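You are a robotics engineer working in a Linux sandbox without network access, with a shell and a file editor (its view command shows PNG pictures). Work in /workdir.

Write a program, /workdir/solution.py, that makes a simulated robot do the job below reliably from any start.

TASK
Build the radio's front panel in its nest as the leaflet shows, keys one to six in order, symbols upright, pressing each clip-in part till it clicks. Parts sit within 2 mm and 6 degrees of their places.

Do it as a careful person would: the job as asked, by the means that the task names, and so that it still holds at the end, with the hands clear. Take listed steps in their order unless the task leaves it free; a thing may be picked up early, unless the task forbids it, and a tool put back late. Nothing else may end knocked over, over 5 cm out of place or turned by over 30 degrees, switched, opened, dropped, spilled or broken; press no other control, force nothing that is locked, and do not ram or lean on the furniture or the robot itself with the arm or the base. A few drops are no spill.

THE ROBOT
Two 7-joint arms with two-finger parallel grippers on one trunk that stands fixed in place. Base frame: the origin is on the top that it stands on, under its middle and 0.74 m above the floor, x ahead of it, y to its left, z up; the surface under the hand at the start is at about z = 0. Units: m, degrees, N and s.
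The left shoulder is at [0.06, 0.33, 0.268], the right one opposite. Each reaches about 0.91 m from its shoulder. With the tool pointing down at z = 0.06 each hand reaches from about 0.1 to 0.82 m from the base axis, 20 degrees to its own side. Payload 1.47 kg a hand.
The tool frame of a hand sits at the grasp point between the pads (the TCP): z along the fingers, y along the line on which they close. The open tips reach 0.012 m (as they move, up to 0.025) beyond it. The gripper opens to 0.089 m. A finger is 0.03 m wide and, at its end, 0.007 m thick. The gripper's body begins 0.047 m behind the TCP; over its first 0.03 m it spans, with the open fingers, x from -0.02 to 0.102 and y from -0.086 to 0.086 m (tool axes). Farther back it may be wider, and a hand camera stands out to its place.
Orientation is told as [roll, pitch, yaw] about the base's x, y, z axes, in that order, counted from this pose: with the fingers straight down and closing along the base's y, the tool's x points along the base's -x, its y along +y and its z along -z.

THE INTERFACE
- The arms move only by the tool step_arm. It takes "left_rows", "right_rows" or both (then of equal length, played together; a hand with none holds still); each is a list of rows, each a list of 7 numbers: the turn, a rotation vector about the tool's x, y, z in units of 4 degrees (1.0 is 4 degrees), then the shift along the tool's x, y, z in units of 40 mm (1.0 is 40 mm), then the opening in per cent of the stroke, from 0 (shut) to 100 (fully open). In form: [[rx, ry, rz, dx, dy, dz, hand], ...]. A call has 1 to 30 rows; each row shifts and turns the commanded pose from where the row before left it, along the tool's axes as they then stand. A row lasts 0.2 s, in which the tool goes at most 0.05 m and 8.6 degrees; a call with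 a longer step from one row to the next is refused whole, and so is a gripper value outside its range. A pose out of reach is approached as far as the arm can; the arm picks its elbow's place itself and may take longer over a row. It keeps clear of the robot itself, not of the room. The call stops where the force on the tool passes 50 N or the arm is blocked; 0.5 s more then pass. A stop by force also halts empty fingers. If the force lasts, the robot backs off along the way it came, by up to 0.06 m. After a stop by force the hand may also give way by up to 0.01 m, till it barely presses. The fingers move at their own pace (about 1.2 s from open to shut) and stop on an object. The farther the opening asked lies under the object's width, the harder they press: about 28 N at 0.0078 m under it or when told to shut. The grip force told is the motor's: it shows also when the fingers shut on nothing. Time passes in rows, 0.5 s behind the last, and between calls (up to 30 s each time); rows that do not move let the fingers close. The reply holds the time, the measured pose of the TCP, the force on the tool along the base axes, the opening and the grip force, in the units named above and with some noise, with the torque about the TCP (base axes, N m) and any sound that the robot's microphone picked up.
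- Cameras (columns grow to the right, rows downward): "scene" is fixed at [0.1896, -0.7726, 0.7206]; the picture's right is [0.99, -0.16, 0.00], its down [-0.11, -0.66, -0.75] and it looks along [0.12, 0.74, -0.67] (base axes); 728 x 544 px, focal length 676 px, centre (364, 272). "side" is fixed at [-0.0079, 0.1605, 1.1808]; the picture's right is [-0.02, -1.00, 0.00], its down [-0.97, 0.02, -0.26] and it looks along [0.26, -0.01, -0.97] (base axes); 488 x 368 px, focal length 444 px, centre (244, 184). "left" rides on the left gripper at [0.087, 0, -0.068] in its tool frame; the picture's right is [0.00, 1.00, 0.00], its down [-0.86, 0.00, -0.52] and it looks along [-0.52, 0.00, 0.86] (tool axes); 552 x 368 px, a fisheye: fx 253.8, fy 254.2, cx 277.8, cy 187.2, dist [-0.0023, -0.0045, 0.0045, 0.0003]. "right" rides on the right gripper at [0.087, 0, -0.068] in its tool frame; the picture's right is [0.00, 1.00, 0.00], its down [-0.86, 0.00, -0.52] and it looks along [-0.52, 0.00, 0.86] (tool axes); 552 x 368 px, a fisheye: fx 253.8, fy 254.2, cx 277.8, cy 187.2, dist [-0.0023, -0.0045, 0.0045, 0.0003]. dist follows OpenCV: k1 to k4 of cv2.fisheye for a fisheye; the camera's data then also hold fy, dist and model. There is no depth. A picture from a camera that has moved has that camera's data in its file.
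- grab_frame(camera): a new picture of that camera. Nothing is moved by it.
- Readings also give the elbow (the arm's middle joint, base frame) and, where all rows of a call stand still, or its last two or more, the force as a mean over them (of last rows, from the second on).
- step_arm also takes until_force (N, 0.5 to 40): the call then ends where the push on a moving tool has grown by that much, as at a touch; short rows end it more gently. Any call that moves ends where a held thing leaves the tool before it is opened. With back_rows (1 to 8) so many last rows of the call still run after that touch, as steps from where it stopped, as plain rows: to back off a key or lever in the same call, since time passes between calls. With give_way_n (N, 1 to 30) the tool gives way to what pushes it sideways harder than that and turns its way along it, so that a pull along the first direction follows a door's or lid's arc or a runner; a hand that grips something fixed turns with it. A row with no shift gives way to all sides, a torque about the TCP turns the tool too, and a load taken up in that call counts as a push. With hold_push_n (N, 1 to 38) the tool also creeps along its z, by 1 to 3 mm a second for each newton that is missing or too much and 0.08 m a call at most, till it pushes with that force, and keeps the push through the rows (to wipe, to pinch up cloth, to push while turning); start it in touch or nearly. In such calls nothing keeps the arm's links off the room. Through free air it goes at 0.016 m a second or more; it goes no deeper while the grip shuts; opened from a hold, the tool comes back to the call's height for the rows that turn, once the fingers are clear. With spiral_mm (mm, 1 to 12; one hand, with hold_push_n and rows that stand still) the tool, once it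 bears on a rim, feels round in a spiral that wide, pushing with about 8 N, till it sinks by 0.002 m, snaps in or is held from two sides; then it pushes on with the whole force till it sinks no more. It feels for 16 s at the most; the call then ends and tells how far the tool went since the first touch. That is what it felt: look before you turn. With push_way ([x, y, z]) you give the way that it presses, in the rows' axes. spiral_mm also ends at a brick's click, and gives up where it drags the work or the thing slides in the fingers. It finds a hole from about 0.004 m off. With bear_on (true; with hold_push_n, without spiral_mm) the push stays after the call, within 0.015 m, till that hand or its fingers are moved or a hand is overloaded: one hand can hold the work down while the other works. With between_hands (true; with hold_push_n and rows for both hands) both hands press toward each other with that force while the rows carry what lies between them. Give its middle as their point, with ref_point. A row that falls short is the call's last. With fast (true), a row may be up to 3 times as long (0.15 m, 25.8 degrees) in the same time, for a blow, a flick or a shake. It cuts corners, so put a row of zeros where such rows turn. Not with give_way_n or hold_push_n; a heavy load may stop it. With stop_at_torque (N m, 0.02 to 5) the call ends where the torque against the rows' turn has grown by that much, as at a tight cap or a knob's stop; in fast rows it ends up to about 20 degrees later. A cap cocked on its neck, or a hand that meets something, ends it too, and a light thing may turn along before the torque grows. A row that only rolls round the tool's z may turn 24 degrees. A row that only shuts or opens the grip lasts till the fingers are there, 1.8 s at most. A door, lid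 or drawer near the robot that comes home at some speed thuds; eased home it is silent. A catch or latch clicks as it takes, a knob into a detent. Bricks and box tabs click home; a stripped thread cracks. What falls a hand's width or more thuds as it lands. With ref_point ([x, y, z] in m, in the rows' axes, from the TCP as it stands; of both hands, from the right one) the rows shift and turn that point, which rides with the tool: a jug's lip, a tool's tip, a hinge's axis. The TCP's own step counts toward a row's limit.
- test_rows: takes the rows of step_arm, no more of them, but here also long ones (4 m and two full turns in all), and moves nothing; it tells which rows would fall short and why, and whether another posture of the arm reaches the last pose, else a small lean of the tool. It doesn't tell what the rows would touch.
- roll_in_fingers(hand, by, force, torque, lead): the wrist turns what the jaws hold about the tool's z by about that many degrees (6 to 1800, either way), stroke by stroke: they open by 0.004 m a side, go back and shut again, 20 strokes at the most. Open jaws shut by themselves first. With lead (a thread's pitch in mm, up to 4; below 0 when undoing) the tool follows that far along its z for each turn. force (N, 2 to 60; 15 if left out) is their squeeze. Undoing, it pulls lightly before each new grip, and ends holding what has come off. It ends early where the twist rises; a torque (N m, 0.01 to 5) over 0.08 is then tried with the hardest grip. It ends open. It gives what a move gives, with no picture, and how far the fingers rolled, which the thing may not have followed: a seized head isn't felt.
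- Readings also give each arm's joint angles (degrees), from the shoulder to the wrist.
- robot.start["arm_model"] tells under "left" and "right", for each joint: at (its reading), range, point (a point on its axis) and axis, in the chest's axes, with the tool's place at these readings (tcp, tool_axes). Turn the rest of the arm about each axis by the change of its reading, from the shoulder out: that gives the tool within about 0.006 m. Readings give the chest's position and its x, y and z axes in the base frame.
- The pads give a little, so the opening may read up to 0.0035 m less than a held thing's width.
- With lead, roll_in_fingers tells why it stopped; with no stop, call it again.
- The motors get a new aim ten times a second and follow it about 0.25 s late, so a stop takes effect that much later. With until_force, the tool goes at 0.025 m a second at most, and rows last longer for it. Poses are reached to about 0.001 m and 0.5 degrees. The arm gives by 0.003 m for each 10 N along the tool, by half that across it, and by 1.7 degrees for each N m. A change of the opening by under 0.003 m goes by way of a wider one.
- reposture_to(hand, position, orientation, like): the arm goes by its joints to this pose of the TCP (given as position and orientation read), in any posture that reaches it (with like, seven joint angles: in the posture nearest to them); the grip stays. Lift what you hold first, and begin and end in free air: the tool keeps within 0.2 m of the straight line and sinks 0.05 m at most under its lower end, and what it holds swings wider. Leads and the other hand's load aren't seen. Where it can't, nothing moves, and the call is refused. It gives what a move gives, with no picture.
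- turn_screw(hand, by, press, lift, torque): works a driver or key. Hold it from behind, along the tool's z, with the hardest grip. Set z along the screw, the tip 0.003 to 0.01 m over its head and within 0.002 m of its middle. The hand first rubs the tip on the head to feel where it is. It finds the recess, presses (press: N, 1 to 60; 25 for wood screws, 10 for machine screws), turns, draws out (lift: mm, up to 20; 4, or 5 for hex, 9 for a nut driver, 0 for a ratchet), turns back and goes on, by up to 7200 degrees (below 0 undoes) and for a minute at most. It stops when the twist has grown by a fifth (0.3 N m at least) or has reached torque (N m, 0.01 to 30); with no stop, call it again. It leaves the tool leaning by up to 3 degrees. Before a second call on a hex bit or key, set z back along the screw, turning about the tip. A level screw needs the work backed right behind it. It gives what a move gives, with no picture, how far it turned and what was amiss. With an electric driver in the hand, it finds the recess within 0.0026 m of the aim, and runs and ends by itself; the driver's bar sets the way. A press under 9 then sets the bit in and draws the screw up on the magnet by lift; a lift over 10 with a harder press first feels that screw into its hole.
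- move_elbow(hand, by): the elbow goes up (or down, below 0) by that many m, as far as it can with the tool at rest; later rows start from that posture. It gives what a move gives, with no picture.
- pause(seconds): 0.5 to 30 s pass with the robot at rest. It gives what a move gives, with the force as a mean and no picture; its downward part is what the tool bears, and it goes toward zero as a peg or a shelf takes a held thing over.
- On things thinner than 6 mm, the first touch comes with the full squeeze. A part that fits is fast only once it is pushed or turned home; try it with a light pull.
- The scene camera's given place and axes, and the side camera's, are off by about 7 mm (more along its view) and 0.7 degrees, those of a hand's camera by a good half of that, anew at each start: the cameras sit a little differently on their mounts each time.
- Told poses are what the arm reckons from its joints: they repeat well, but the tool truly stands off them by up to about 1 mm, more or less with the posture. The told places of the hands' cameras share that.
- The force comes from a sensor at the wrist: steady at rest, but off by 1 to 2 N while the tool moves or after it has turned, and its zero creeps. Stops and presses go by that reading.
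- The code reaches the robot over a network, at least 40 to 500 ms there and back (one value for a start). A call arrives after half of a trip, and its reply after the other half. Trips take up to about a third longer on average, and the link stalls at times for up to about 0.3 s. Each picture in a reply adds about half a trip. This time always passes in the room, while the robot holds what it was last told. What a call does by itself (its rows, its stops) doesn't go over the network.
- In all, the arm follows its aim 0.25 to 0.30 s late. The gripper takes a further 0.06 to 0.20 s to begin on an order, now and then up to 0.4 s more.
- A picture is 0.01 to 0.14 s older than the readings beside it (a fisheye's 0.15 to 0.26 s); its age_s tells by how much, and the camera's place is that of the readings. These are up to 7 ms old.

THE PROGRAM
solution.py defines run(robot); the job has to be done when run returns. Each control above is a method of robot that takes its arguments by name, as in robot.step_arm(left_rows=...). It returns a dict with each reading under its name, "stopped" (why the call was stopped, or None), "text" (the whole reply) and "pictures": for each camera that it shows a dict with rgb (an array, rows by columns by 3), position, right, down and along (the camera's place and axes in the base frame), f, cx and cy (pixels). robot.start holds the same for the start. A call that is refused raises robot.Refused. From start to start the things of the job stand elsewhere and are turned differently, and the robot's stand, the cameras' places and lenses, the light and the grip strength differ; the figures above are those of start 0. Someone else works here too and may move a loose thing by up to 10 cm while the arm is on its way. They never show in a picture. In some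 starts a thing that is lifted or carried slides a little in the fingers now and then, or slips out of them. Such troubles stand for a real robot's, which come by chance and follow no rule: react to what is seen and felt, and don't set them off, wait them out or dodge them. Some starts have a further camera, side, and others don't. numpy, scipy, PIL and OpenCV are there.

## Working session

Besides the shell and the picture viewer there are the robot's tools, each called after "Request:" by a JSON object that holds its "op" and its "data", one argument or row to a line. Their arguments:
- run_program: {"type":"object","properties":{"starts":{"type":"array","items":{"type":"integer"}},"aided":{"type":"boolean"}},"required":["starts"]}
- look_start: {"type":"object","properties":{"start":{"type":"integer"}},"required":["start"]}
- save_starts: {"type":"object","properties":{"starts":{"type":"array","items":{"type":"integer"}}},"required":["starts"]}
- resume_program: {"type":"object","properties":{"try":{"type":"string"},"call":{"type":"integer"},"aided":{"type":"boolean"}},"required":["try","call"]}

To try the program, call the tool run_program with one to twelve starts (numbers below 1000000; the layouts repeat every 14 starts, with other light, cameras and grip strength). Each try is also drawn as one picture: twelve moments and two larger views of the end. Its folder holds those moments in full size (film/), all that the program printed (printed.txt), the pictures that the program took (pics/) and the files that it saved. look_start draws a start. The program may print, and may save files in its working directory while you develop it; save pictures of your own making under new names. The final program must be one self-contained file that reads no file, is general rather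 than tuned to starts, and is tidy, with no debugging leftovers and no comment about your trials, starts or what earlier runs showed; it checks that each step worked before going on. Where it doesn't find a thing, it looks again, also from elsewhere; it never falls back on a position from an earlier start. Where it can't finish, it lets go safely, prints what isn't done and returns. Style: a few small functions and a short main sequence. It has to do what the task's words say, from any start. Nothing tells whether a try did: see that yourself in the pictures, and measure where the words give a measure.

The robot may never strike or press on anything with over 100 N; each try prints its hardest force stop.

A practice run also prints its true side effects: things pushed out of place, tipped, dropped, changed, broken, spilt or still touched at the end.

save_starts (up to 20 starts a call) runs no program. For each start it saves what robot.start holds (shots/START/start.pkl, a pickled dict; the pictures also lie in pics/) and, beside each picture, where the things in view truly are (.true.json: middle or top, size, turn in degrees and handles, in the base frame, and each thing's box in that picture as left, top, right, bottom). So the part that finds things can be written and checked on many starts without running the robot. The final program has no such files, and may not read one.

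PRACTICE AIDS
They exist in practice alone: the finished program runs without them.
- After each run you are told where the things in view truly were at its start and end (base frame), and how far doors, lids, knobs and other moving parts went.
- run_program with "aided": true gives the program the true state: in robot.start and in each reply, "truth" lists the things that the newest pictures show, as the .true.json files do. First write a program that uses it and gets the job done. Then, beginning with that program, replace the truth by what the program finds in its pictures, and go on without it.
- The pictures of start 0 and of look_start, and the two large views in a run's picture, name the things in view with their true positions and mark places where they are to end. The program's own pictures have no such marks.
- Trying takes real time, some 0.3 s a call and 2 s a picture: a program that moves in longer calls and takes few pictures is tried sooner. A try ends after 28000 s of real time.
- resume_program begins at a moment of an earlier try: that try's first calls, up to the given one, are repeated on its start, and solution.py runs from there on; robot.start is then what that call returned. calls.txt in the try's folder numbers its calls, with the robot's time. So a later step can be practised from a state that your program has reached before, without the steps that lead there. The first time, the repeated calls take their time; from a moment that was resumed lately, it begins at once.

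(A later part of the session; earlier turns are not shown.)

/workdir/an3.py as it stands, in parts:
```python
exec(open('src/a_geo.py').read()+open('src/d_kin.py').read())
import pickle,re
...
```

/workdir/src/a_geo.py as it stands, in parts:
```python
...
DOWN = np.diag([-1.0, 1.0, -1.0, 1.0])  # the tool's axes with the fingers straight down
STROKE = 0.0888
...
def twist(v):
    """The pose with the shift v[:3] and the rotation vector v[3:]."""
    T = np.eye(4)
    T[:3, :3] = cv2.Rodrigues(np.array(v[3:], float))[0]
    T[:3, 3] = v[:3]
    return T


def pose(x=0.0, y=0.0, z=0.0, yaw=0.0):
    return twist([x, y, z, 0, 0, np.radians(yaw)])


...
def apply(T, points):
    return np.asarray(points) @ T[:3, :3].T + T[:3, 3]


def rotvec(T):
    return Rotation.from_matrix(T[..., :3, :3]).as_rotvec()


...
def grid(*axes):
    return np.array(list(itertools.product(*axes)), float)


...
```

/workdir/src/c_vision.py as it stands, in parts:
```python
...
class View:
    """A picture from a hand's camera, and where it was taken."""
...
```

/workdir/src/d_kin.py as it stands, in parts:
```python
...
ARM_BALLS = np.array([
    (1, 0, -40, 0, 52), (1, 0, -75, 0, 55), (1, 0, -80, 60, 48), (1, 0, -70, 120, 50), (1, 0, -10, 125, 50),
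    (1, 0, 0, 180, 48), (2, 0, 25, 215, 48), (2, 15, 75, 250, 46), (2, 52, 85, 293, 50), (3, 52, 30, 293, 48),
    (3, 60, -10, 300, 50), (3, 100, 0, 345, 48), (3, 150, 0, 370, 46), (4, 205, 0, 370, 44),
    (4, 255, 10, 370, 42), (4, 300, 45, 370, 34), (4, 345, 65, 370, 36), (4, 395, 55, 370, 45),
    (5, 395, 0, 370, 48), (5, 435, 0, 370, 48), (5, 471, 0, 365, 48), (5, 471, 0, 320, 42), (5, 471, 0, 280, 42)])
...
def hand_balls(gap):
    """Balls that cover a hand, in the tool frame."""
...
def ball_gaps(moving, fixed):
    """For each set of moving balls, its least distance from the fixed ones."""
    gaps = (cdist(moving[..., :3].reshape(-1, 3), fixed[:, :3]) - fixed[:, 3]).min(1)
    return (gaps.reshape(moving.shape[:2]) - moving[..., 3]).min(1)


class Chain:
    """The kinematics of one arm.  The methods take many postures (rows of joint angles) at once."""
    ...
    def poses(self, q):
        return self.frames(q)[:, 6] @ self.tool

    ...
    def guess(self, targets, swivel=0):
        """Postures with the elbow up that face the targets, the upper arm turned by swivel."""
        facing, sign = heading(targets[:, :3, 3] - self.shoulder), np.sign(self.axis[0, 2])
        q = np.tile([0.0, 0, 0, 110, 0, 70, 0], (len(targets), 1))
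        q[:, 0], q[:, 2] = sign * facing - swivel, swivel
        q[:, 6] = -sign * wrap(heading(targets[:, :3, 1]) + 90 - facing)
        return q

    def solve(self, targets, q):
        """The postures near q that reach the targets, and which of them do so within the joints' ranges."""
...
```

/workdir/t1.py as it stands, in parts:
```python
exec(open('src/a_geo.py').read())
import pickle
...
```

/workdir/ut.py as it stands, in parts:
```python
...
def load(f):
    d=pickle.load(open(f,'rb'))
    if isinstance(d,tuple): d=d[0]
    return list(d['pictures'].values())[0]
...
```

```bash
cd /workdir && cat dv.py exp2.py t2.py t4.py t5.py tr.py; cat solution.py | head -150
```

```text
"dev helpers"
import glob,pickle,time,os,json,sys
for _f in sorted(glob.glob('/workdir/src/[a-h]_*.py')): exec(compile(open(_f).read(),_f,'exec'))
from vis import sheet,NOM
np.set_printoptions(suppress=True,precision=2,linewidth=220)
def toolof(d,s):
    T=pose(*d[s+'_position']); T[:3,:3]=Rotation.from_euler('xyz',d[s+'_orientation'],degrees=True).as_matrix(); return T@DOWN
def lv(f):
    d,l=pickle.load(open(f,'rb')); s=list(d['pictures'])[0]; return View(d['pictures'][s],toolof(l,s),NOM.copy(),l[s+'_finger_gap'])
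def sv(n,s):
    d=pickle.load(open(f'shots/{n}/start.pkl','rb')); return View(d['pictures'][s],toolof(d,s),NOM.copy(),d[s+'_finger_gap'])
def over(v,things,z=2,crop=True,scene=(),gamma=0.8,found=False,text=None,pad=25):
    im=cv2.resize((255*(np.clip(v.rgb,0,255)/255)**gamma).astype(np.uint8)[...,::-1],None,fx=z,fy=z,interpolation=cv2.INTER_CUBIC); A=[]
    for shape,T in things:
        p,q,n,w=v.edges(shape,inv(v.camera)@T,1.5,scene)
        u=np.round((v.project(apply(T,p))+.5)*z-.5).astype(int); im[u[:,1],u[:,0]]=(0,0,255); A.append(u)
        if found: u=np.round((q[w>0]+.5)*z-.5).astype(int); im[u[:,1],u[:,0]]=(0,255,0)
    A=np.vstack(A) if A else []
    if crop and len(A): a=np.maximum(A.min(0)-pad,0); b=A.max(0)+pad; im=im[a[1]:b[1],a[0]:b[0]].copy()
    if text: cv2.putText(im,text,(2,12),0,0.4,(0,255,255))
    return im
def xyy(T): return np.r_[T[:3,3]*1000,heading(T[:3,0])]
STARTS=sorted(int(x) for x in os.listdir('/workdir/shots'))
import numpy as np, cv2, pickle
from scipy.spatial.transform import Rotation as Rot
MM=1e-3
inv=np.linalg.inv
def pose(x=0.,y=0.,z=0.,yaw=0.):
    T=np.eye(4); a=np.radians(yaw); T[:2,:2]=[[np.cos(a),-np.sin(a)],[np.sin(a),np.cos(a)]]; T[:3,3]=x,y,z; return T
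def twist(v):
    T=np.eye(4); T[:3,:3]=cv2.Rodrigues(np.array(v[3:6],float))[0]; T[:3,3]=v[:3]; return T
def apply(T,p): return p@T[:3,:3].T+T[:3,3]
DOWN=np.diag([-1.,1.,-1.,1.])
def turn(axis,deg):
    v=np.zeros(6); v[3+'xyz'.index(axis)]=np.radians(deg); return twist(v)
def rotvec(R): return cv2.Rodrigues(np.ascontiguousarray(R[:3,:3]))[0].ravel()
class Chain:
    def __init__(s,start,side):
        m=start['arm_model'][side]; C=np.array(start['chest axes']).T; o=np.array(start['chest position'])
        s.at=np.array(m['at']); s.range=np.array(m['range']); s.point=np.array(m['point'])@C.T+o; a=np.array(m['axis'])@C.T; s.axis=a/np.linalg.norm(a,axis=1,keepdims=True)
        s.tool=np.eye(4); s.tool[:3,:3]=C@np.array(m['tool_axes']).T; s.tool[:3,3]=C@m['tcp']+o
        s.K=np.cross(np.eye(3),s.axis[:,None]); s.K2=s.K@s.K
    def frames(s,q):
        a=np.radians(q-s.at)[:,None,None]; F=np.tile(np.eye(4),(7,1,1))
        F[:,:3,:3]+=np.sin(a)*s.K+(1-np.cos(a))*s.K2
        F[:,:3,3]=s.point-np.einsum('nij,nj->ni',F[:,:3,:3],s.point)
        for i in range(1,7): F[i]=F[i-1]@F[i]
        return F
    def fk(s,q): return s.frames(np.array(q,float))[6]@s.tool
    def ik(s,T,q,free=(0,1,3,4,5,6)):
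        q=np.array(q,float); free=list(free)
        for _ in range(40):
            F=s.frames(q); E=F[6]@s.tool
            e=np.r_[T[:3,3]-E[:3,3],0.2*rotvec(T[:3,:3]@E[:3,:3].T)]
            if np.linalg.norm(e)<2e-4: return (q-s.range.mean(1)+180)%360-180+s.range.mean(1)
            ax=np.einsum('nij,nj->ni',F[:,:3,:3],s.axis); pt=np.einsum('nij,nj->ni',F[:,:3,:3],s.point)+F[:,:3,3]
            J=np.c_[np.cross(ax,E[:3,3]-pt),0.2*ax][free].T
            d=np.degrees(J.T@np.linalg.solve(J@J.T+1e-4*np.eye(6),e)); q[free]+=d*min(1,25/abs(d).max())
        return None
    def planar(s,T):
        q=np.array([0,0,0,110,0,70,0.]); E=s.fk(q); b=s.point[0]
        az=lambda p:np.degrees(np.arctan2(p[1],p[0]))
        q[0]=(az(T[:3,3]-b)-az(E[:3,3]-b))*np.sign(s.axis[0,2]); E=s.fk(q); F=s.frames(q)
        q[6]=(az(T[:3,1])-az(E[:3,1]))*np.sign((F[6][:3,:3]@s.axis[6])[2])
        return s.ik(T,q)
np.set_printoptions(suppress=True,precision=2,linewidth=200)

def tool(d,s):
    T=np.eye(4); T[:3,:3]=Rot.from_euler('xyz',d[s+'_orientation'],degrees=True).as_matrix(); T[:3,3]=d[s+'_position']; return T@DOWN
def tipf(gap): return np.interp(gap,[0.025,0.0359,0.0489,0.0667,0.0888],[0.025,0.0242,0.0229,0.0192,0.0121])
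class Arm:
    def __init__(s,robot,side):
        s.r=robot; s.side=side; s.c=Chain(START(robot),side); s.d=robot.start; s.cmd=tool(s.d,side); s.g=s.d[side+'_finger_gap']/0.0888*100; s.g=min(100,s.g); s.n=0
    def go(s,T,q=None):
        q=s.c.planar(T) if q is None else q
        s.d=s.r.reposture_to(hand=s.side,position=T[:3,3].tolist(),orientation=Rot.from_matrix((T@DOWN)[:3,:3]).as_euler('xyz',degrees=True).tolist(),like=[float(v) for v in q]); s.cmd=T
    def line(s,T,step=0.03,gap=None,**k):
        if gap is not None: s.g=gap/0.0888*100
        D=inv(s.cmd)@T; rv=rotvec(D); n=int(max(1,np.ceil(np.linalg.norm(D[:3,3])/step),np.ceil(np.degrees(np.linalg.norm(rv))/8)))
        rows=[[*map(float,np.degrees(rv)/n/4),*map(float,cv2.Rodrigues(rv*i/n)[0].T@D[:3,3]/n/0.04),float(s.g)] for i in range(n)]
        s.d=s.r.step_arm(**{s.side+'_rows':rows},**k); s.cmd=tool(s.d,s.side) if s.d['stopped'] else T
        return s.d
    def still(s,n,gap=None,**k):
        if gap is not None: s.g=gap/0.0888*100
        s.d=s.r.step_arm(**{s.side+'_rows':[[0,0,0,0,0,0,float(s.g)]]*n},**k)
        if k: s.cmd=tool(s.d,s.side)
        return s.d
    def rep(s,tag):
        d=s.d; x=((d['stopped'] or '')[:75],d.get('heard'))
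        print(tag,d['t'],apply(inv(NEST),np.array(d[s.side+'_position']))*1000,d[s.side+'_contact_force'],d[s.side+'_moment'],d[s.side+'_finger_gap'],d[s.side+'_grasp_force'],x)
    def snap(s,name,what=None):
        d=s.r.grab_frame(camera=s.side); pickle.dump((d,s.d),open(name+'.pkl','wb'))
        for t in d.get('truth',[]):
            if what and what in t['name']: print('   truth',name,apply(inv(NEST),np.array(t['centre']))*1000,t['yaw'],t['tilt'],t['foot_top_z'])
def START(robot): return robot.start
NEST=pose(0.287,0.1701,0,-90.05)

def mkrows(T0,Ts,g):
    rows=[]
    for T in Ts:
        D=inv(T0)@T; rows.append([*map(float,np.degrees(rotvec(D))/4),*map(float,D[:3,3]/0.04),float(g)]); T0=T
    return rows
from dv import *
def spot_nest(view):
    green=cv2.morphologyEx(np.uint8(view.features[...,3]>0.5),cv2.MORPH_CLOSE,np.ones((7,7)))
    _,_,stats,centres=cv2.connectedComponentsWithStats(green)
    out=[(np.eye(4),0)]
    for i in 1+np.argsort(-stats[1:,4])[:2]:
        ray=view.camera[:3,:3]@view.rays(centres[i])
        if ray[2]<-0.3 and stats[i,4]>500:
            out.append(match(view,NEST,[pose(yaw=a) for a in range(0,360,6)],view.eye+ray*(0.022-view.eye[2])/ray[2],0.08,0.004))
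    return max(out,key=lambda o:o[1])
ims=[]
for n in STARTS[:14]:
  for s in('left','right'):
    t=time.time(); v=sv(n,s); T,sc=spot_nest(v); t1=time.time()
    R=[refine([v],NEST,T@pose(yaw=a),(10,10,5,0,0,5),(6,4,3,2,1.5)) for a in(0,180)]
    print(n,s,xyy(T),round(sc,2),xyy(R[0][0]),round(R[0][1],2),round(R[1][1],2),round(t1-t,1),round(time.time()-t1,1))
from dv import *
D='runs/007_start28/'
def calib(V,N):
    U=np.r_[[10*MM]*2,np.radians(3),[4*MM]*3,np.radians([.5]*3)]
    nest=lambda x:N@twist([x[0],x[1],0,0,0,x[2]])
    x,sh=fit_edges(V,NEST,lambda x:[inv(v.camera@twist(x[3:]))@nest(x) for v in V],U,(10,6,3,2,1.5))
    return nest(x),NOM@twist(x[3:]),sh
t=time.time(); N,M,sh=calib([lv(D+f'right{j}.pkl') for j in range(8)],pose(0.287,0.17,0,-90)); print(xyy(N),M[:3,3]*1000,sh,time.time()-t)
t=time.time(); N,ML,sh=calib([lv(D+f'left{j}.pkl') for j in range(8)],pose(0.287,0.17,0,-90)); print(xyy(N),ML[:3,3]*1000,sh,time.time()-t)
for sub in((0,5,6),(0,4,5,7),(0,5,7),(0,1,5,6)):
    N2,M2,sh=calib([lv(D+f'right{j}.pkl') for j in sub],pose(0.287,0.17,0,-90)); print(sub,xyy(N2),(apply(M2@inv(M),[0,0,0.07])-[0,0,0.07])*1000)
pickle.dump((N,M,ML),open('cal28.pkl','wb'))
from tr import truth
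V=[lv(f) for f in sorted(glob.glob(D+'keys*.pkl')+glob.glob(D+'two*.pkl')+glob.glob(D+'eject*.pkl'))]
for v in V: v.mount=M
rows=[];G={}
for t in truth(0):
    if 'key' not in t['name']: continue
    S=key_shape(28,16,RED) if 'power' in t['name'] else key_shape(22,16,BLUE) if 'eject' in t['name'] else NUMBER_KEY
    T0=pose(*t['centre'][:2],0,t['yaw']); ims=[]
    for v in V:
        if norm(v.eye-T0[:3,3])<0.21 and v.sees(apply(T0,grid((-.015,.015),(-.015,.015),(0.02,)))).all():
            T,sh=refine([v],S,T0,(3,3,0,0,0,10)); print(t['name'],xyy(T),round(sh,2),(v.eye-T[:3,3])*100)
            ims.append(sample(v.rgb,v.project(patch(T@pose(z=0.019),0.009,0.0001)),cv2.INTER_CUBIC)[::-1,:,::-1])
    m=np.mean(ims,0); G[t['name']]=m.copy(); m=cv2.resize(np.clip(m*1.3,0,255).astype(np.uint8),None,fx=2,fy=2); m[1::40]//=2; m[:,1::40]//=2; rows.append(m)
pickle.dump(G,open('glyphs.pkl','wb'))
cv2.imwrite('v/a.png',sheet(rows,1500))
from dv import *
from tr import truth
N,M,ML=pickle.load(open('cal28.pkl','rb')); D='runs/007_start28/'
V=[lv(f) for f in sorted(glob.glob(D+'keys*.pkl')+glob.glob(D+'two*.pkl')+glob.glob(D+'eject*.pkl'))]
for v in V: v.mount=M
for t in truth(0):
    if 'key' not in t['name']: continue
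    S=POWER_KEY if 'power' in t['name'] else EJECT_KEY if 'eject' in t['name'] else NUMBER_KEY
    T0=pose(*t['centre'][:2],0,t['yaw'])
    for v in V:
        if norm(v.eye-T0[:3,3])<0.24 and v.sees(apply(T0,grid((-.015,.015),(-.015,.015),(0.02,)))).all():
            t0=time.time(); T,sc=match(v,S,[pose(yaw=a) for a in range(0,180,15)],T0[:3,3]+[0.004,0.003,0.01],0.015,0.001)
            T,sh=refine([v],S,T,(3,3,0,0,0,10)); g=read_symbol(v,T,[p for p in PARTS if p.shape is S])
            print(t['name'],xyy(g[0][2]),round(sc,2),round(sh,2),(v.eye-T[:3,3])*100,[(round(float(a),2),b.name) for a,b,c in g[:2]],round(time.time()-t0,2))
import json,glob,pickle,sys
def truth(s):
    out={}
    for f in glob.glob(f'shots/{s}/pics/*.true.json'):
        for t in json.load(open(f))['things']:
            out[(t['name'],tuple(t.get('centre',t.get('top'))))]=t
    return sorted(out.values(),key=lambda t:t['name'])
if __name__=='__main__':
  for s in map(int,sys.argv[1:]):
    d=pickle.load(open(f'shots/{s}/start.pkl','rb'))
    print('==',s,d['left_position'],d['right_position'],d['left_orientation'],d['chest position'],d['chest axes'][0],list(d['pictures']))
    for t in truth(s):
        print('  ',t['name'][:18].ljust(18),t['centre'],t['yaw'],t['tilt'] or '', {k:v for k,v in t.items() if k not in('name','centre','yaw','tilt','box','size','foot_top_z')} or '', t['size'] if s<2 else '')
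"""Builds the radio's front panel in its nest, part by part, in the leaflet's order.

A part's own frame has its origin in the middle of its underside, x to the right and y up as its
symbol is read.  Shapes are given in mm; poses are 4 x 4 matrices in m in the base frame.
"""
import itertools
from dataclasses import dataclass

import cv2
import numpy as np
from numpy.linalg import inv, norm
from scipy.sparse.csgraph import dijkstra
from scipy.spatial.distance import cdist
from scipy.spatial.transform import Rotation

MM = 1e-3
DOWN = np.diag([-1.0, 1.0, -1.0, 1.0])  # the tool's axes with the fingers straight down
STROKE = 0.0888


# ---------------------------------------------------------------- geometry

def twist(v):
    """The pose with the shift v[:3] and the rotation vector v[3:]."""
    T = np.eye(4)
    T[:3, :3] = cv2.Rodrigues(np.array(v[3:], float))[0]
    T[:3, 3] = v[:3]
    return T


def pose(x=0.0, y=0.0, z=0.0, yaw=0.0):
    return twist([x, y, z, 0, 0, np.radians(yaw)])


def turn(roll=0.0, pitch=0.0):
    return twist([0, 0, 0, np.radians(roll), np.radians(pitch), 0])


def apply(T, points):
    return np.asarray(points) @ T[:3, :3].T + T[:3, 3]


def rotvec(T):
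    return Rotation.from_matrix(T[..., :3, :3]).as_rotvec()


def heading(v):
    return np.degrees(np.arctan2(v[..., 1], v[..., 0]))


def wrap(angle):
    return (angle + 180) % 360 - 180


def grid(*axes):
    return np.array(list(itertools.product(*axes)), float)


def fingertip(gap):
    """How far the fingertips reach beyond the TCP at this opening."""
    return np.interp(gap, [0, 0.012, 0.025, 0.0359, 0.0489, 0.0667, STROKE],
                     [0.024, 0.025, 0.025, 0.0242, 0.0229, 0.0192, 0.0121])


def box_distance(box, points):
    """Signed distance of points from a box, given as (pose of the middle of its underside, size)."""
    T, size = box
    d = abs(apply(inv(T), points) - [0, 0, size[2] / 2]) - np.array(size) / 2
    return norm(np.maximum(d, 0), axis=-1) + np.minimum(d.max(-1), 0)


# ---------------------------------------------------------------- the robot's body

# Balls that cover the left arm in the SQUARE posture: link, place from the shoulder, radius.
SQUARE = np.array([0.0, 0, 0, 90, 0, 90, 0])
ARM_BALLS = np.array([
    (1, 0, -40, 0, 52), (1, 0, -75, 0, 55), (1, 0, -80, 60, 48), (1, 0, -70, 120, 50), (1, 0, -10, 125, 50),
    (1, 0, 0, 180, 48), (2, 0, 25, 215, 48), (2, 15, 75, 250, 46), (2, 52, 85, 293, 50), (3, 52, 30, 293, 48),
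    (3, 60, -10, 300, 50), (3, 100, 0, 345, 48), (3, 150, 0, 370, 46), (4, 205, 0, 370, 44),
    (4, 255, 10, 370, 42), (4, 300, 45, 370, 34), (4, 345, 65, 370, 36), (4, 395, 55, 370, 45),
    (5, 395, 0, 370, 48), (5, 435, 0, 370, 48), (5, 471, 0, 365, 48), (5, 471, 0, 320, 42), (5, 471, 0, 280, 42)])
HAND_BALLS = [(0, 0, -120, 40), (0, 0, -90, 38), (0, 25, -70, 30), (0, -25, -70, 30), (-38, 0, -100, 27),
              (93, 0, -81, 22), (65, 0, -108, 14)]
TRUNK_BALLS = ([(0, 0, z, 52) for z in (5, 35)] + [(x, 0, 100, 36) for x in range(-85, 51, 27)]
               + [(-8 - 7.2 * i, 0, 110 + 33 * i, 28) for i in range(20)])


def hand_balls(gap):
    """Balls that cover a hand, in the tool frame."""
    y, z = gap / 2 / MM, fingertip(gap) / MM
    finger = [(x, y + 3.5, z - 4, 4) for x in (-12, -6, 0, 6, 12)]
    finger += [(x, y + 7, z - up, 8) for x in (-9, 0, 9) for up in (20, 33)]
    finger += [(0, y + 20, z - 52, 20), (0, 0.8 * y + 30, z - 72, 22)]
    return np.vstack([HAND_BALLS, finger, np.multiply(finger, [1, -1, 1, 1])]) * MM


def ball_gaps(moving, fixed):
    """For each set of moving balls, its least distance from the fixed ones."""
    gaps = (cdist(moving[..., :3].reshape(-1, 3), fixed[:, :3]) - fixed[:, 3]).min(1)
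    return (gaps.reshape(moving.shape[:2]) - moving[..., 3]).min(1)


class Chain:
    """The kinematics of one arm.  The methods take many postures (rows of joint angles) at once."""

    def __init__(self, start, side):
        model = start["arm_model"][side]
        chest, self.tool = pose(*start["chest position"]), pose(*model["tcp"])
        chest[:3, :3], self.tool[:3, :3] = np.transpose(start["chest axes"]), np.transpose(model["tool_axes"])
        self.tool = chest @ self.tool
        self.at, self.range = np.array(model["at"]), np.array(model["range"])
        self.point = apply(chest, model["point"])
        self.axis = model["axis"] @ chest[:3, :3].T / norm(model["axis"], axis=1, keepdims=True)
        self.shoulder, self.outward = self.point[0], np.sign(self.point[0, 1])
        centres = self.shoulder + ARM_BALLS[:, 1:4] * [1, self.outward, 1] * MM
        self.centres = self.carry(inv(self.frames(SQUARE))[:, ARM_BALLS[:, 0]], centres)[0]
        self.column = np.array([(*self.shoulder[:2], z, 0.052 if z else 0.065)
                                for z in np.linspace(0, self.shoulder[2], 11)])

    @staticmethod
    def carry(frames, points):
        return (frames[..., :3, :3] @ points[..., None])[..., 0] + frames[..., :3, 3]

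    def frames(self, q):
        """How each link has moved from the posture that the model was given in."""
        angles = np.radians(np.atleast_2d(q) - self.at)[..., None, None]
        K = np.cross(np.eye(3), self.axis[:, None])
        F = np.tile(np.eye(4), (len(angles), 7, 1, 1))
        F[..., :3, :3] += np.sin(angles) * K + (1 - np.cos(angles)) * (K @ K)
        F[..., :3, 3] = self.point - self.carry(F, self.point)
        for i in range(1, 7):
            F[:, i] = F[:, i - 1] @ F[:, i]
        return F

    def poses(self, q):
        return self.frames(q)[:, 6] @ self.tool

    def balls(self, q, hand):
        """Balls (x, y, z, radius) that cover the arm, followed by those of the hand."""
        F = self.frames(q)
        centres = np.hstack([self.carry(F[:, ARM_BALLS[:, 0]], self.centres),
                             self.carry(F[:, 6:] @ self.tool, hand[:, :3])])
        return np.dstack([centres, np.tile(np.r_[ARM_BALLS[:, 4] * MM, hand[:, 3]], (len(F), 1))])

    def guess(self, targets, swivel=0):
        """Postures with the elbow up that face the targets, the upper arm turned by swivel."""
        facing, sign = heading(targets[:, :3, 3] - self.shoulder), np.sign(self.axis[0, 2])
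        q = np.tile([0.0, 0, 0, 110, 0, 70, 0], (len(targets), 1))
        q[:, 0], q[:, 2] = sign * facing - swivel, swivel
        q[:, 6] = -sign * wrap(heading(targets[:, :3, 1]) + 90 - facing)
```

View /workdir/start0/pics/000_scene.png

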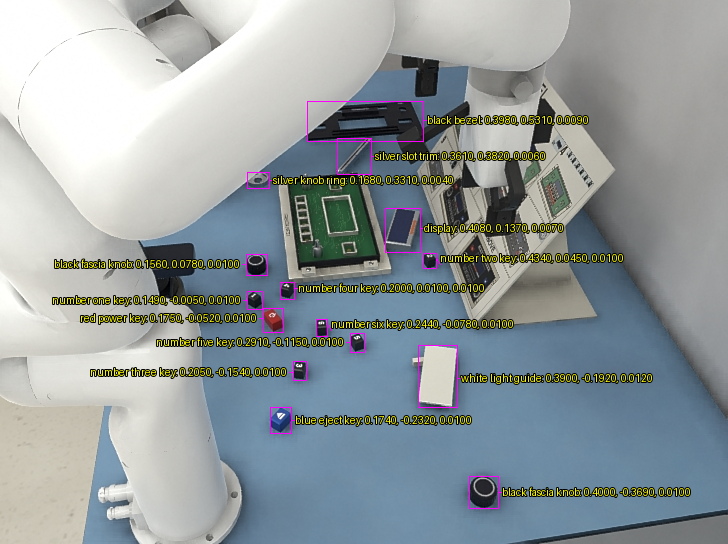

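```bash
cd /workdir && ls runs runs/010* runs/013* ; cat vis.py | grep -n "def sheet" -A14; grep -n "NOM" vis.py | head; python3 tr.py 0 1 | cut -c1-150; python3 -c "
import pickle
d=pickle.load(open('shots/0/start.pkl','rb')); print({k:v for k,v in d.items() if k not in('pictures','text')})"
```

```text
runs:
002_start6
003_start0
005_start14
006_start0
007_start28
008_start0
009_start0
010_start0
011_start0
012_start0
013_start0
014_start0

runs/010_start0:
black_bezel0_done.pkl
black_bezel0_hover.pkl
black_bezel0_touch.pkl
calls.txt
film
film.png
pics
printed.txt
silver_slot_trim0_done.pkl
silver_slot_trim0_hover.pkl
silver_slot_trim0_touch.pkl
solution.py

runs/013_start0:
calls.txt
film
film.png
printed.txt
solution.py
138:def sheet(ims,width=1700):
139-    rows=[[]]
140-    for i in ims:
141-        if rows[-1] and sum(j.shape[1] for j in rows[-1])+i.shape[1]>width: rows.append([])
142-        rows[-1].append(i)
143-    W=max(sum(j.shape[1] for j in r) for r in rows); out=[]
144-    for r in rows:
145-        h=max(j.shape[0] for j in r); a=np.hstack([np.pad(j,((0,h-j.shape[0]),(0,0),(0,0))) for j in r]); out.append(np.pad(a,((0,0),(0,W-a.shape[1]),(0,0))))
146-    return np.vstack(out)
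46:NOM=np.eye(4); NOM[:3,:3]=np.array([[0,1,0],[-0.8557,0,-0.5175],[-0.5175,0,0.8557]]).T; NOM[:3,3]=[0.0865,0,-0.068]
57:        s.hand=[(fingers(gap),s.told@inv(NOM))]
== 0 [0.4286, 0.1739, 0.2718] [0.4379, -0.1481, 0.2626] [0.0, 0.0, -0.1] [-0.0, -0.0, 0.268] [1.0, -0.0004, 0.0] ['scene', 'right', 'left', 'side']
   black bezel        [0.398, 0.531, 0.009] 180.0   [0.243, 0.132, 0.017]
   black fascia knob  [0.156, 0.078, 0.01] 6.0   [0.031, 0.031, 0.019]
   black fascia knob  [0.4, -0.369, 0.01] -71.0   [0.031, 0.031, 0.019]
   blue eject key     [0.174, -0.232, 0.01] 47.0   [0.022, 0.016, 0.019]
   display            [0.408, 0.137, 0.007] 68.0   [0.1, 0.044, 0.014]
   number five key    [0.291, -0.115, 0.01] -72.0   [0.016, 0.014, 0.019]
   number four key    [0.2, 0.01, 0.01] -120.0   [0.016, 0.014, 0.019]
   number one key     [0.149, -0.005, 0.01] -47.0   [0.016, 0.014, 0.019]
   number six key     [0.244, -0.078, 0.01] -91.0   [0.016, 0.014, 0.019]
   number three key   [0.205, -0.154, 0.01] -109.0   [0.016, 0.014, 0.019]
   number two key     [0.434, 0.045, 0.01] -74.0   [0.016, 0.014, 0.019]
   red power key      [0.175, -0.052, 0.01] -65.0   [0.028, 0.016, 0.019]
   silver knob ring   [0.168, 0.331, 0.004] -47.0   [0.041, 0.041, 0.008]
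   silver knob ring   [0.135, 0.424, 0.004] -3.0   [0.041, 0.041, 0.008]
   silver slot trim   [0.361, 0.382, 0.006] 56.0   [0.136, 0.01, 0.012]
   white light guide  [0.39, -0.192, 0.012] -108.0   [0.1, 0.044, 0.004]
== 1 [0.4585, -0.0613, 0.2354] [0.3979, -0.4855, 0.3075] [0.0, 0.1, 0.1] [-0.0001, 0.0003, 0.2681] [1.0, 0.0002, 0.0] ['scene', 'right', 'left', 'side
   black bezel        [0.188, 0.206, 0.009] 20.0   [0.243, 0.132, 0.017]
   black fascia knob  [0.479, -0.537, 0.01] 165.0   [0.031, 0.031, 0.019]
   black fascia knob  [0.269, -0.392, 0.01] -12.0   [0.031, 0.031, 0.019]
   blue eject key     [0.511, -0.491, 0.01] -45.0   [0.022, 0.016, 0.019]
   display            [0.709, -0.264, 0.007] 179.0   [0.1, 0.044, 0.014]
   number five key    [0.42, -0.291, 0.01] 37.0   [0.016, 0.014, 0.019]
   number four key    [0.353, -0.388, 0.01] -72.0   [0.016, 0.014, 0.019]
   number one key     [0.389, -0.352, 0.01] -96.0   [0.016, 0.014, 0.019]
   number six key     [0.547, -0.23, 0.01] -40.0   [0.016, 0.014, 0.019]
   number three key   [0.537, -0.275, 0.01] -133.0   [0.016, 0.014, 0.019]
   number two key     [0.426, -0.12, 0.01] -76.0   [0.016, 0.014, 0.019]
   red power key      [0.347, -0.455, 0.01] -30.0   [0.028, 0.016, 0.019]
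   silver knob ring   [-0.065, -0.116, 0.004] 173.0   [0.041, 0.041, 0.008]
   silver knob ring   [0.085, -0.146, 0.004] 110.0   [0.041, 0.041, 0.008]
   silver slot trim   [0.171, -0.307, 0.006] -54.0   [0.136, 0.01, 0.012]
   white light guide  [0.616, -0.361, 0.012] -58.0   [0.1, 0.044, 0.004]
{'stopped': None, 't': 0.0, 'left_position': [0.4286, 0.1739, 0.2718], 'left_orientation': [0.0, 0.0, -0.1], 'left_contact_force': [0.0, 0.0, 0.0], 'left_moment': [0.0, 0.0, 0.0], 'left_finger_gap': 0.0887, 'left_grasp_force': 0.1, 'left_joint angles': [39.0, -15.3, -14.5, 125.0, -4.0, 69.9, -153.6], 'left_elbow': [0.0471, 0.3582, 0.5638], 'right_position': [0.4379, -0.1481, 0.2626], 'right_orientation': [0.0, 0.0, 0.0], 'right_contact_force': [0.0, 0.0, 0.0], 'right_moment': [0.0, 0.0, 0.0], 'right_finger_gap': 0.0887, 'right_grasp_force': 0.1, 'right_joint angles': [83.4, -18.3, -51.7, 122.3, -15.2, 70.0, -141.6], 'right_elbow': [0.094, -0.395, 0.5561], 'chest position': [-0.0, -0.0, 0.268], 'chest axes': [[1.0, -0.0004, 0.0], [0.0004, 1.0, 0.0], [0.0, 0.0, 1.0]], 'arm_model': {'left': {'at': [39.03, -15.28, -14.48, 125.03, -4.01, 69.86, -153.64], 'range': [[-175.0, 175.0], [-116.0, 118.0], [-175.0, 175.0], [-3.0, 181.0], [-175.0, 175.0], [-95.0, 178.0], [-175.0, 175.0]], 'point': [[0.06, 0.33, 0.0], [0.06, 0.33, 0.0], [0.0, 0.3786, 0.2827], [0.0464, 0.3579, 0.2961], [0.3606, 0.2078, 0.2506], [0.3606, 0.2078, 0.2506], [0.4286, 0.174, 0.1536]], 'axis': [[0.0, 0.0, -1.0], [0.6297, 0.7769, 0.0], [0.2048, -0.166, -0.9646], [0.4224, 0.904, -0.0659], [-0.8406, 0.4178, 0.3447], [0.4451, 0.8955, -0.0002], [0.0004, 0.0, 1.0]], 'slides': [False, False, False, False, False, False, False], 'tcp': [0.4285, 0.174, 0.0038], 'tool_axes': [[-1.0, 0.0012, 0.0004], [0.0012, 1.0, 0.0], [-0.0004,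 0.0, -1.0]]}, 'right': {'at': [83.43, -18.29, -51.73, 122.27, -15.22, 69.99, -141.55], 'range': [[-175.0, 175.0], [-116.0, 118.0], [-175.0, 175.0], [-3.0, 181.0], [-175.0, 175.0], [-95.0, 178.0], [-175.0, 175.0]], 'point': [[0.06, -0.33, 0.0], [0.06, -0.33, 0.0], [0.0495, -0.4213, 0.2782], [0.094, -0.3954, 0.2884], [0.3786, -0.1952, 0.2413], [0.3786, -0.1952, 0.2413], [0.4381, -0.148, 0.1443]], 'axis': [[0.0, 0.0, 1.0], [-0.9934, 0.1145, 0.0], [-0.0359, -0.3118, 0.9495], [-0.53, 0.8114, 0.2464], [0.7356, 0.5844, -0.3426], [-0.6222, 0.7829, -0.0002], [-0.0002, -0.0005, -1.0]], 'slides': [False, False, False, False, False, False, False], 'tcp': [0.438, -0.148, -0.0055], 'tool_axes': [[-1.0, -0.0004, 0.0002], [-0.0004, 1.0, -0.0005], [-0.0002, -0.0005, -1.0]]}}}
```

```bash
cd /workdir && tail -5 runs/010_start0/calls.txt | cut -c1-200; wc -l runs/010_start0/calls.txt; sed -n '/^def START/,$p' runs/010_start0/solution.py | cut -c1-260; tail -20 runs/010_start0/printed.txt | cut -c1-220
```

```text
143 213.7 s step_arm
144 214.6 s step_arm
145 214.8 s grab_frame
146 216.0 s step_arm
147 220.2 s reposture_to
147 runs/010_start0/calls.txt
def START(robot): return robot.start
NEST=pose(0.287,0.1701,0,-90.05)

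def run(robot):
    print('arm_model' in robot.start, list(robot.start.get('pictures',{})))
    L,R=Arm(robot,'left'),Arm(robot,'right')
    tr={'black bezel':[dict(centre=[0.398,0.531],yaw=180)],'silver slot trim':[dict(centre=[0.361,0.382],yaw=56)],'silver knob ring':[dict(centre=[0.168,0.331],yaw=0)],'black fascia knob':[dict(centre=[0.4,-0.369],yaw=0)]}
    def job(A,name,i,xy,width,tipz,flip,zguess,yaw=None,open_by=0.016,dy=0,dx=0,squeeze=0.008,probes=(),press=(10,18,26),up=0.012,low=0.0035,turn2=0):
        t=tr[name][i]; P=pose(*t['centre'][:2],0,t['yaw'] if yaw is None else yaw)
        G=pose(dx,dy,tipz+tipf(width),flip)@DOWN
        A.go(pose(z=0.09)@P@G); A.still(1,gap=width+open_by); A.line(P@G); A.still(1,gap=0); A.rep(name+' grip')
        A.line(pose(z=0.09)@P@G); A.rep('lift'); tag=name.replace(' ','_')+str(i)
        Q=NEST@pose(xy[0]*MM,xy[1]*MM,zguess,turn2); print('   seat TCP z',(Q@G)[2,3])
        A.go(pose(z=0.07)@Q@G); A.line(pose(z=up)@Q@G); A.still(1); A.snap(tag+'_hover',name)
        for o in probes:
            O=Q@pose(o[0]*MM,o[1]*MM)
            A.line(pose(z=up)@O@G); A.line(pose(z=low)@O@G,step=0.0015,until_force=3); A.rep(f'probe {o}'); A.line(pose(z=up)@O@G)
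        A.line(pose(z=up)@Q@G)
        A.line(pose(z=-0.008)@Q@G,step=0.0015,until_force=3); A.rep('touch'); A.snap(tag+'_touch',name)
        for k in press:
            A.line(pose(z=-0.02)@A.cmd,step=0.001,until_force=k); A.rep(f'press {k}')
            if A.d.get('heard'): break
        A.still(1,gap=width+0.008); A.rep('open'); A.line(pose(z=0.03)@A.cmd); A.still(1); A.snap(tag+'_done',name)
        A.line(pose(z=0.05)@A.cmd)
    R.go(pose(0.35,-0.3,0.25,180)@DOWN)
    job(L,'black bezel',0,(0,0),0.012,0.007,0,0.0288,dy=-0.022,up=0.028)
    job(L,'silver slot trim',0,(0,53),0.010,0.007,180,0.0338,press=(8,12,16,20),turn2=180)
    L.go(pose(0.3,0.62,0.25,180)@DOWN)
    job(R,'silver knob ring',0,(96,-32),0.041,0.002,0,0.0338,yaw=-30,up=0.022,probes=[(0,2),(0,-2)])
    job(R,'black fascia knob',0,(96,-32),0.031,0.008,0,0.038,yaw=-90,up=0.022,probes=[(0,2),(0,-2),(0,1),(0,-1)])
Traceback (most recent call last):
  File "solution.py", line 100, in run
    job(R,'silver knob ring',0,(96,-32),0.041,0.002,0,0.0338,yaw=-30,up=0.022,probes=[(0,2),(0,-2)])
    ~~~^^^^^^^^^^^^^^^^^^^^^^^^^^^^^^^^^^^^^^^^^^^^^^^^^^^^^^^^^^^^^^^^^^^^^^^^^^^^^^^^^^^^^^^^^^^^^
  File "solution.py", line 82, in job
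    A.go(pose(z=0.09)@P@G); A.still(1,gap=width+open_by); A.line(P@G); A.still(1,gap=0); A.rep(name+' grip')
    ~~~~^^^^^^^^^^^^^^^^^^
  File "solution.py", line 53, in go
    s.d=s.r.reposture_to(hand=s.side,position=T[:3,3].tolist(),orientation=Rot.from_matrix((T@DOWN)[:3,:3]).as_euler('xyz',degrees=True).tolist(),like=[float(v) for v in q]); s.cmd=T
        ~~~~~~~~~~~~~~~~^^^^^^^^^^^^^^^^^^^^^^^^^^^^^^^^^^^^^^^^^^^^^^^^^^^^^^^^^^^^^^^^^^^^^^^^^^^^^^^^^^^^^^^^^^^^^^^^^^^^^^^^^^^^^^^^^^^^^^^^^^^^^^^^^^^^^^^^^^^^^^^^^^^^^
Refused: it found no way there; nothing moved
```

View /workdir/runs/010_start0/film.png

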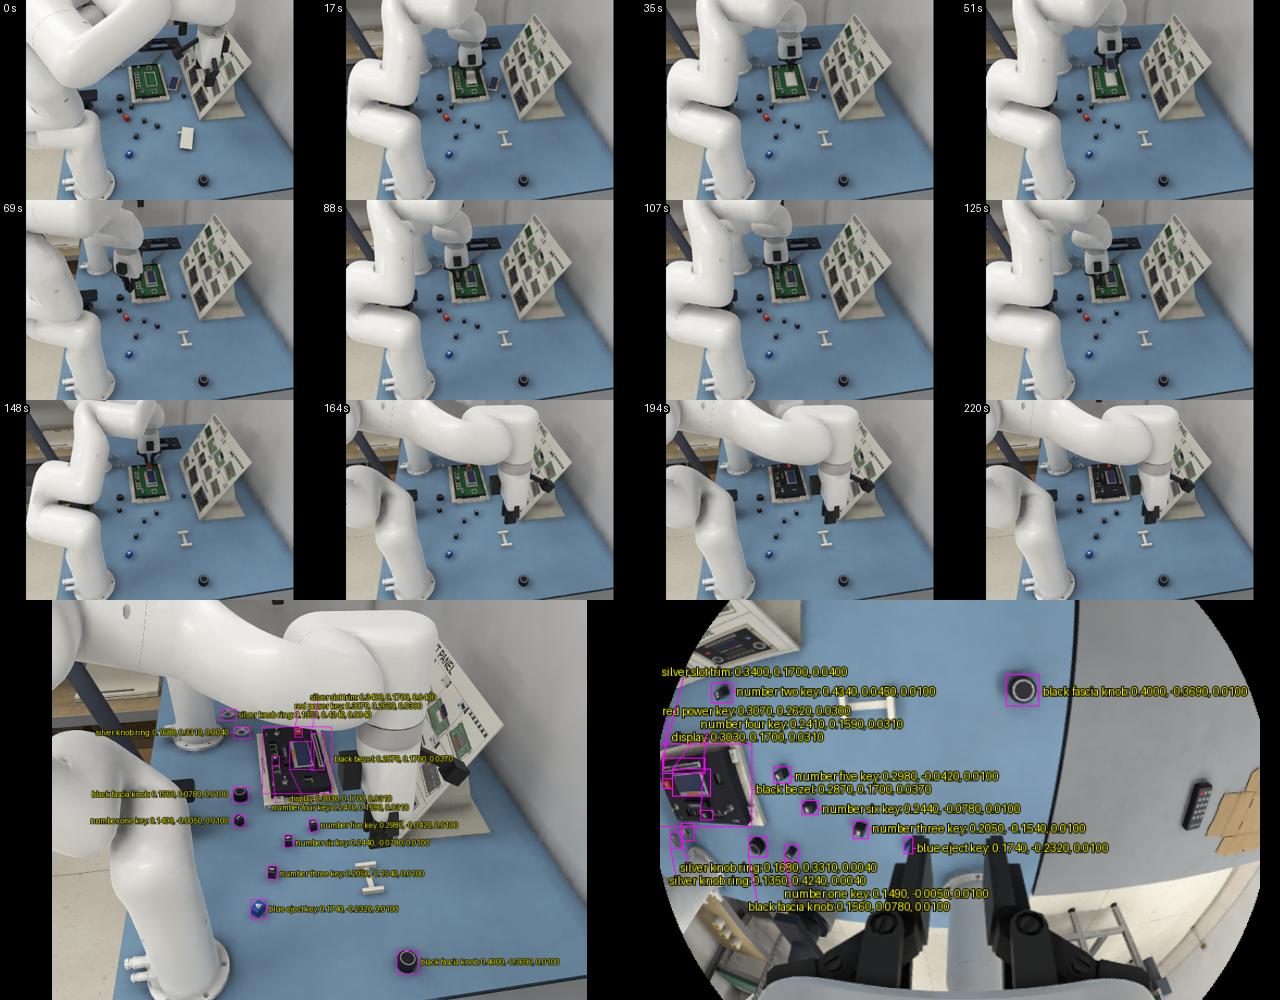

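```bash
cd /workdir && python3 - <<'E'
import re
s=open('src/d_kin.py').read()
s=s.replace("(2, 0, 25, 215, 48)","(2, 0, 25, 215, 66)").replace("(3, 60, -10, 300, 50)","(3, 60, -10, 300, 68)")
s=s.replace('''    """For each set of moving balls, its least distance from the fixed ones."""
    gaps = (cdist(moving[..., :3].reshape(-1, 3), fixed[:, :3]) - fixed[:, 3]).min(1)
    return (gaps.reshape(moving.shape[:2]) - moving[..., 3]).min(1)
''','''    """Each moving ball's least distance from the fixed ones."""
    fixed = fixed.reshape(-1, 4)
    gaps = (cdist(moving[..., :3].reshape(-1, 3), fixed[:, :3]) - fixed[:, 3]).min(1)
    return gaps.reshape(moving.shape[:-1]) - moving[..., 3]
''')
open('src/d_kin.py','w').write(s)
s=open('src/a_geo.py').read()
i=s.index('def box_distance')
s=s[:i]+'''def box_gaps(balls, box):
    """Each ball's distance from a box, given as (frame, lowest corner, highest corner)."""
    frame, low, high = box
    centres = apply(inv(frame), balls[..., :3])
    beyond = np.maximum(low - centres, centres - high)
    return norm(np.maximum(beyond, 0), axis=-1) + np.minimum(beyond.max(-1), 0) - balls[..., 3]


'''
open('src/a_geo.py','w').write(s)
E
cat > src/e_arm.py <<'E'
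# ---------------------------------------------------------------- moving

class Stuck(Exception):
    """A step did not go as planned."""


def seconds(a, b):
    """About how long an arm takes from one posture to another."""
    return norm((a - b) * [1, 1, 1, 1, 1, 1, 0.7], axis=-1) / 50


class Arm:
    """One arm: its readings, the room around it, and its moves."""

    def __init__(self, cell, side):
        self.cell, self.side = cell, side
        self.chain = Chain(cell.state, side)
        self.mount, self.opening, self.load = CAMERA, self.gap, []
        around = np.array([pose(*self.chain.shoulder[:2], z, azimuth) @ pose(radius, yaw=180) @ DOWN for azimuth, radius, z
                           in grid(range(-150, 151, 30), (0.22, 0.35, 0.5), (0.13, 0.25, 0.38))])
        q, reached = self.chain.solve(around, self.chain.guess(around))
        self.stations = q[reached]

    def reading(self, name):
        return self.cell.state[f"{self.side}_{name}"]

    @property
    def tool(self):
        turned = Rotation.from_euler("xyz", self.reading("orientation"), degrees=True)
        return twist([*self.reading("position"), *turned.as_rotvec()]) @ DOWN

    @property
    def gap(self):
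        return self.reading("finger_gap")

    @property
    def joints(self):
        return np.array(self.reading("joint angles"))

    @property
    def other(self):
        return next(arm for arm in self.cell.arms if arm is not self)

    def balls(self, q=None):
        return self.chain.balls(self.joints if q is None else q, np.vstack([hand_balls(self.gap), *self.load]))

    def clearance(self, balls, boxes, others=()):
        """Per posture, the room to spare: to the rest of the robot, then to each box."""
        upper, lower = balls[:, :6, None], balls[:, None, 15:]
        itself = (norm(upper[..., :3] - lower[..., :3], axis=-1) - upper[..., 3] - lower[..., 3]).min((1, 2))
        body = ball_gaps(balls[:, 4:], np.vstack([self.cell.stand, *others])).min(1)
        return np.transpose([np.minimum(itself, body) - 0.014, *(box_gaps(balls, box).min(1) for box in boxes)])

    def waypoints(self, goal):
        """Postures that may lie on the way to goal: over the straight line, and all round the shoulder."""
        q = np.linspace(self.joints, goal, 5)
        line = self.chain.poses(q)
        line[:, :3, 3] = np.linspace(line[0, :3, 3], line[-1, :3, 3], 5)
        q, reached = self.chain.solve(np.vstack([pose(z=z) @ line for z in (0.01, 0.04, 0.12)]), np.tile(q, (3, 1)))
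        return np.vstack([q[reached], *(np.c_[self.stations[:, :6], np.full(len(self.stations), roll)]
                                        for roll in (self.joints[6], goal[6]))])

    def route(self, goal, refused):
        """The quickest chain of postures to goal that keeps clear of everything and of the refused hops."""
        def room(q):
            return self.clearance(self.balls(q), self.cell.airspace, other)

        def passable(a, b):
            q = np.linspace(a, b, int(abs(b - a).max() / 2) + 3)
            path, spare = self.chain.poses(q)[:, :3, 3], room(q)
            return ((spare > np.minimum(spare[[0, -1]].min(0), 0) - 0.002).all()
                    and norm(path - np.linspace(path[0], path[-1], len(q)), axis=1).max() < 0.14
                    and path[:, 2].min() > path[[0, -1], 2].min() - 0.04
                    and all(seconds(a, c) + seconds(b, d) > 0.1 for c, d in refused))

        other, between = self.other.balls(), self.waypoints(goal)
        nodes = np.vstack([self.joints, goal, between[room(between).min(1) > 0]])
        cost = 1 + seconds(nodes[:, None], nodes)
        for _ in range(1200):
            time, onward = dijkstra(cost, indices=1, return_predecessors=True)
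            if time[0] == np.inf:
                break
            chain = [0]
            while chain[-1] != 1:
                chain.append(onward[chain[-1]])
            blocked = [(a, b) for a, b in zip(chain, chain[1:]) if not passable(nodes[a], nodes[b])]
            if not blocked:
                return nodes[chain[1:]]
            for a, b in blocked:
                cost[a, b] = cost[b, a] = np.inf
        raise Stuck(f"the {self.side} arm finds no way")

    def travel(self, goal, tool=None):
        """Go through free air to a posture, and there to exactly this pose of the tool."""
        refused = []
        while len(refused) < 4:
            route = self.route(goal, refused)
            stops = self.chain.poses(route)
            if tool is not None:
                stops[-1] = tool
            try:
                for q, T in zip(route, stops):
                    angles = Rotation.from_matrix((T @ DOWN)[:3, :3]).as_euler("xyz", degrees=True)
                    if self.cell.call("reposture_to", hand=self.side, position=T[:3, 3].tolist(),
                                      orientation=angles.tolist(), like=q.tolist()):
                        raise Stuck(f"the {self.side} arm was stopped on its way")
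                return
            except self.cell.robot.Refused:
                refused.append((self.joints, q))
        raise Stuck(f"the {self.side} arm won't go there")

    def give_way(self, needed):
        """Park where these balls have room, unless they have it already."""
        q = np.vstack([self.stations + np.eye(7)[6] * roll for roll in (-120, 0, 120)])
        q = np.vstack([self.joints, q[self.clearance(self.balls(q), self.cell.airspace, self.other.balls()).min(1) > 0.02]])
        crowding = np.exp(-np.maximum(ball_gaps(self.balls(q), needed), 0) / 0.02).sum(1)
        best = np.argmin(30 * crowding + seconds(q, q[0]) + 2 * (np.arange(len(q)) > 0))
        if best:
            self.travel(q[best])

    def go(self, postures, tool):
        """Travel to the first of the postures, with the other arm out of the way of them all."""
        self.other.give_way(self.balls(np.vstack([np.linspace(self.joints, postures[0], 4)[1:-1], postures])))
        self.travel(postures[0], tool)

    def step(self, rows, **options):
        percent = min(100.0, 100 * self.opening / STROKE)
        return self.cell.call("step_arm", **{f"{self.side}_rows": [[*map(float, row), percent] for row in rows]}, **options)

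    def slide(self, target, pace=0.025, **options):
        """Move the tool straight to a pose, by pace in each row.  Tells why it stopped early, if it did."""
        change = inv(self.tool) @ target
        spin, shift = rotvec(change), change[:3, 3]
        count = min(30, 1 + int(max(norm(shift) / pace, norm(spin) / 0.12)))
        return self.step([np.r_[np.degrees(spin) / 4, Rotation.from_rotvec(-spin * i / count).apply(shift) / 0.04] / count
                          for i in range(count)], **options)

    def rise(self, height, **options):
        return self.slide(pose(z=height) @ self.tool, **options)

    def grip(self, opening):
        self.opening = float(opening)
        self.step(np.zeros((1, 6)))

    def picture(self):
        self.cell.call("pause", seconds=0.5)
        picture = self.cell.robot.grab_frame(camera=self.side)["pictures"][self.side]
        body = np.vstack([self.cell.stand, self.balls()[0, :len(ARM_BALLS)], *self.other.balls()])
        return View(picture, self.tool, self.mount, self.gap, body)


E
python3 tr.py 6 2 | cut -c1-110 | grep -i "guide\|==" ; ls runs/002_start6 runs/003_start0 runs/005_start14 runs/007_start28 | head -90
```

```text
== 6 [0.5029, -0.0085, 0.2588] [0.3946, -0.429, 0.3049] [0.0, 0.0, 0.0] [-0.0, -0.0, 0.2679] [1.0, 0.0002, 0.0
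   white light guide  [0.609, -0.3, 0.007] -21.0 14  
== 2 [0.4298, 0.171, 0.2729] [0.3582, -0.1581, 0.3251] [-0.1, 0.0, 0.0] [0.0, -0.0, 0.268] [1.0, -0.0004, 0.0]
   white light guide  [0.4, -0.118, 0.008] -89.0 7  
runs/002_start6:
pics

runs/003_start0:
a.pkl
b0.pkl
b1.pkl
b2.pkl
b3.pkl
b4.pkl
b5.pkl
b6.pkl
b7.pkl
b8.pkl
c0.pkl
c1.pkl
c2.pkl
c3.pkl
calls.txt
film
film.png
pics
printed.txt
solution.py

runs/005_start14:
bezel0.pkl
bezel1.pkl
bezel2.pkl
bezel3.pkl
bezel4.pkl
bezel5.pkl
calls.txt
f0.pkl
f100.pkl
f16.pkl
f28.pkl
f40.pkl
f55.pkl
f75.pkl
f8.pkl
film
film.png
five0.pkl
five1.pkl
five2.pkl
five3.pkl
ft0.pkl
ft100.pkl
ft16.pkl
ft28.pkl
ft40.pkl
ft55.pkl
ft75.pkl
ft8.pkl
guide0.pkl
guide1.pkl
guide2.pkl
guide3.pkl
knob0.pkl
knob1.pkl
knob2.pkl
knob3.pkl
nest0.pkl
nest1.pkl
nest10.pkl
nest11.pkl
nest12.pkl
nest13.pkl
nest2.pkl
nest3.pkl
nest4.pkl
nest5.pkl
nest6.pkl
nest7.pkl
nest8.pkl
nest9.pkl
pics
power0.pkl
power1.pkl
power2.pkl
power3.pkl
printed.txt
ring0.pkl
ring1.pkl
ring2.pkl
solution.py
trim0.pkl
trim1.pkl
trim2.pkl
```

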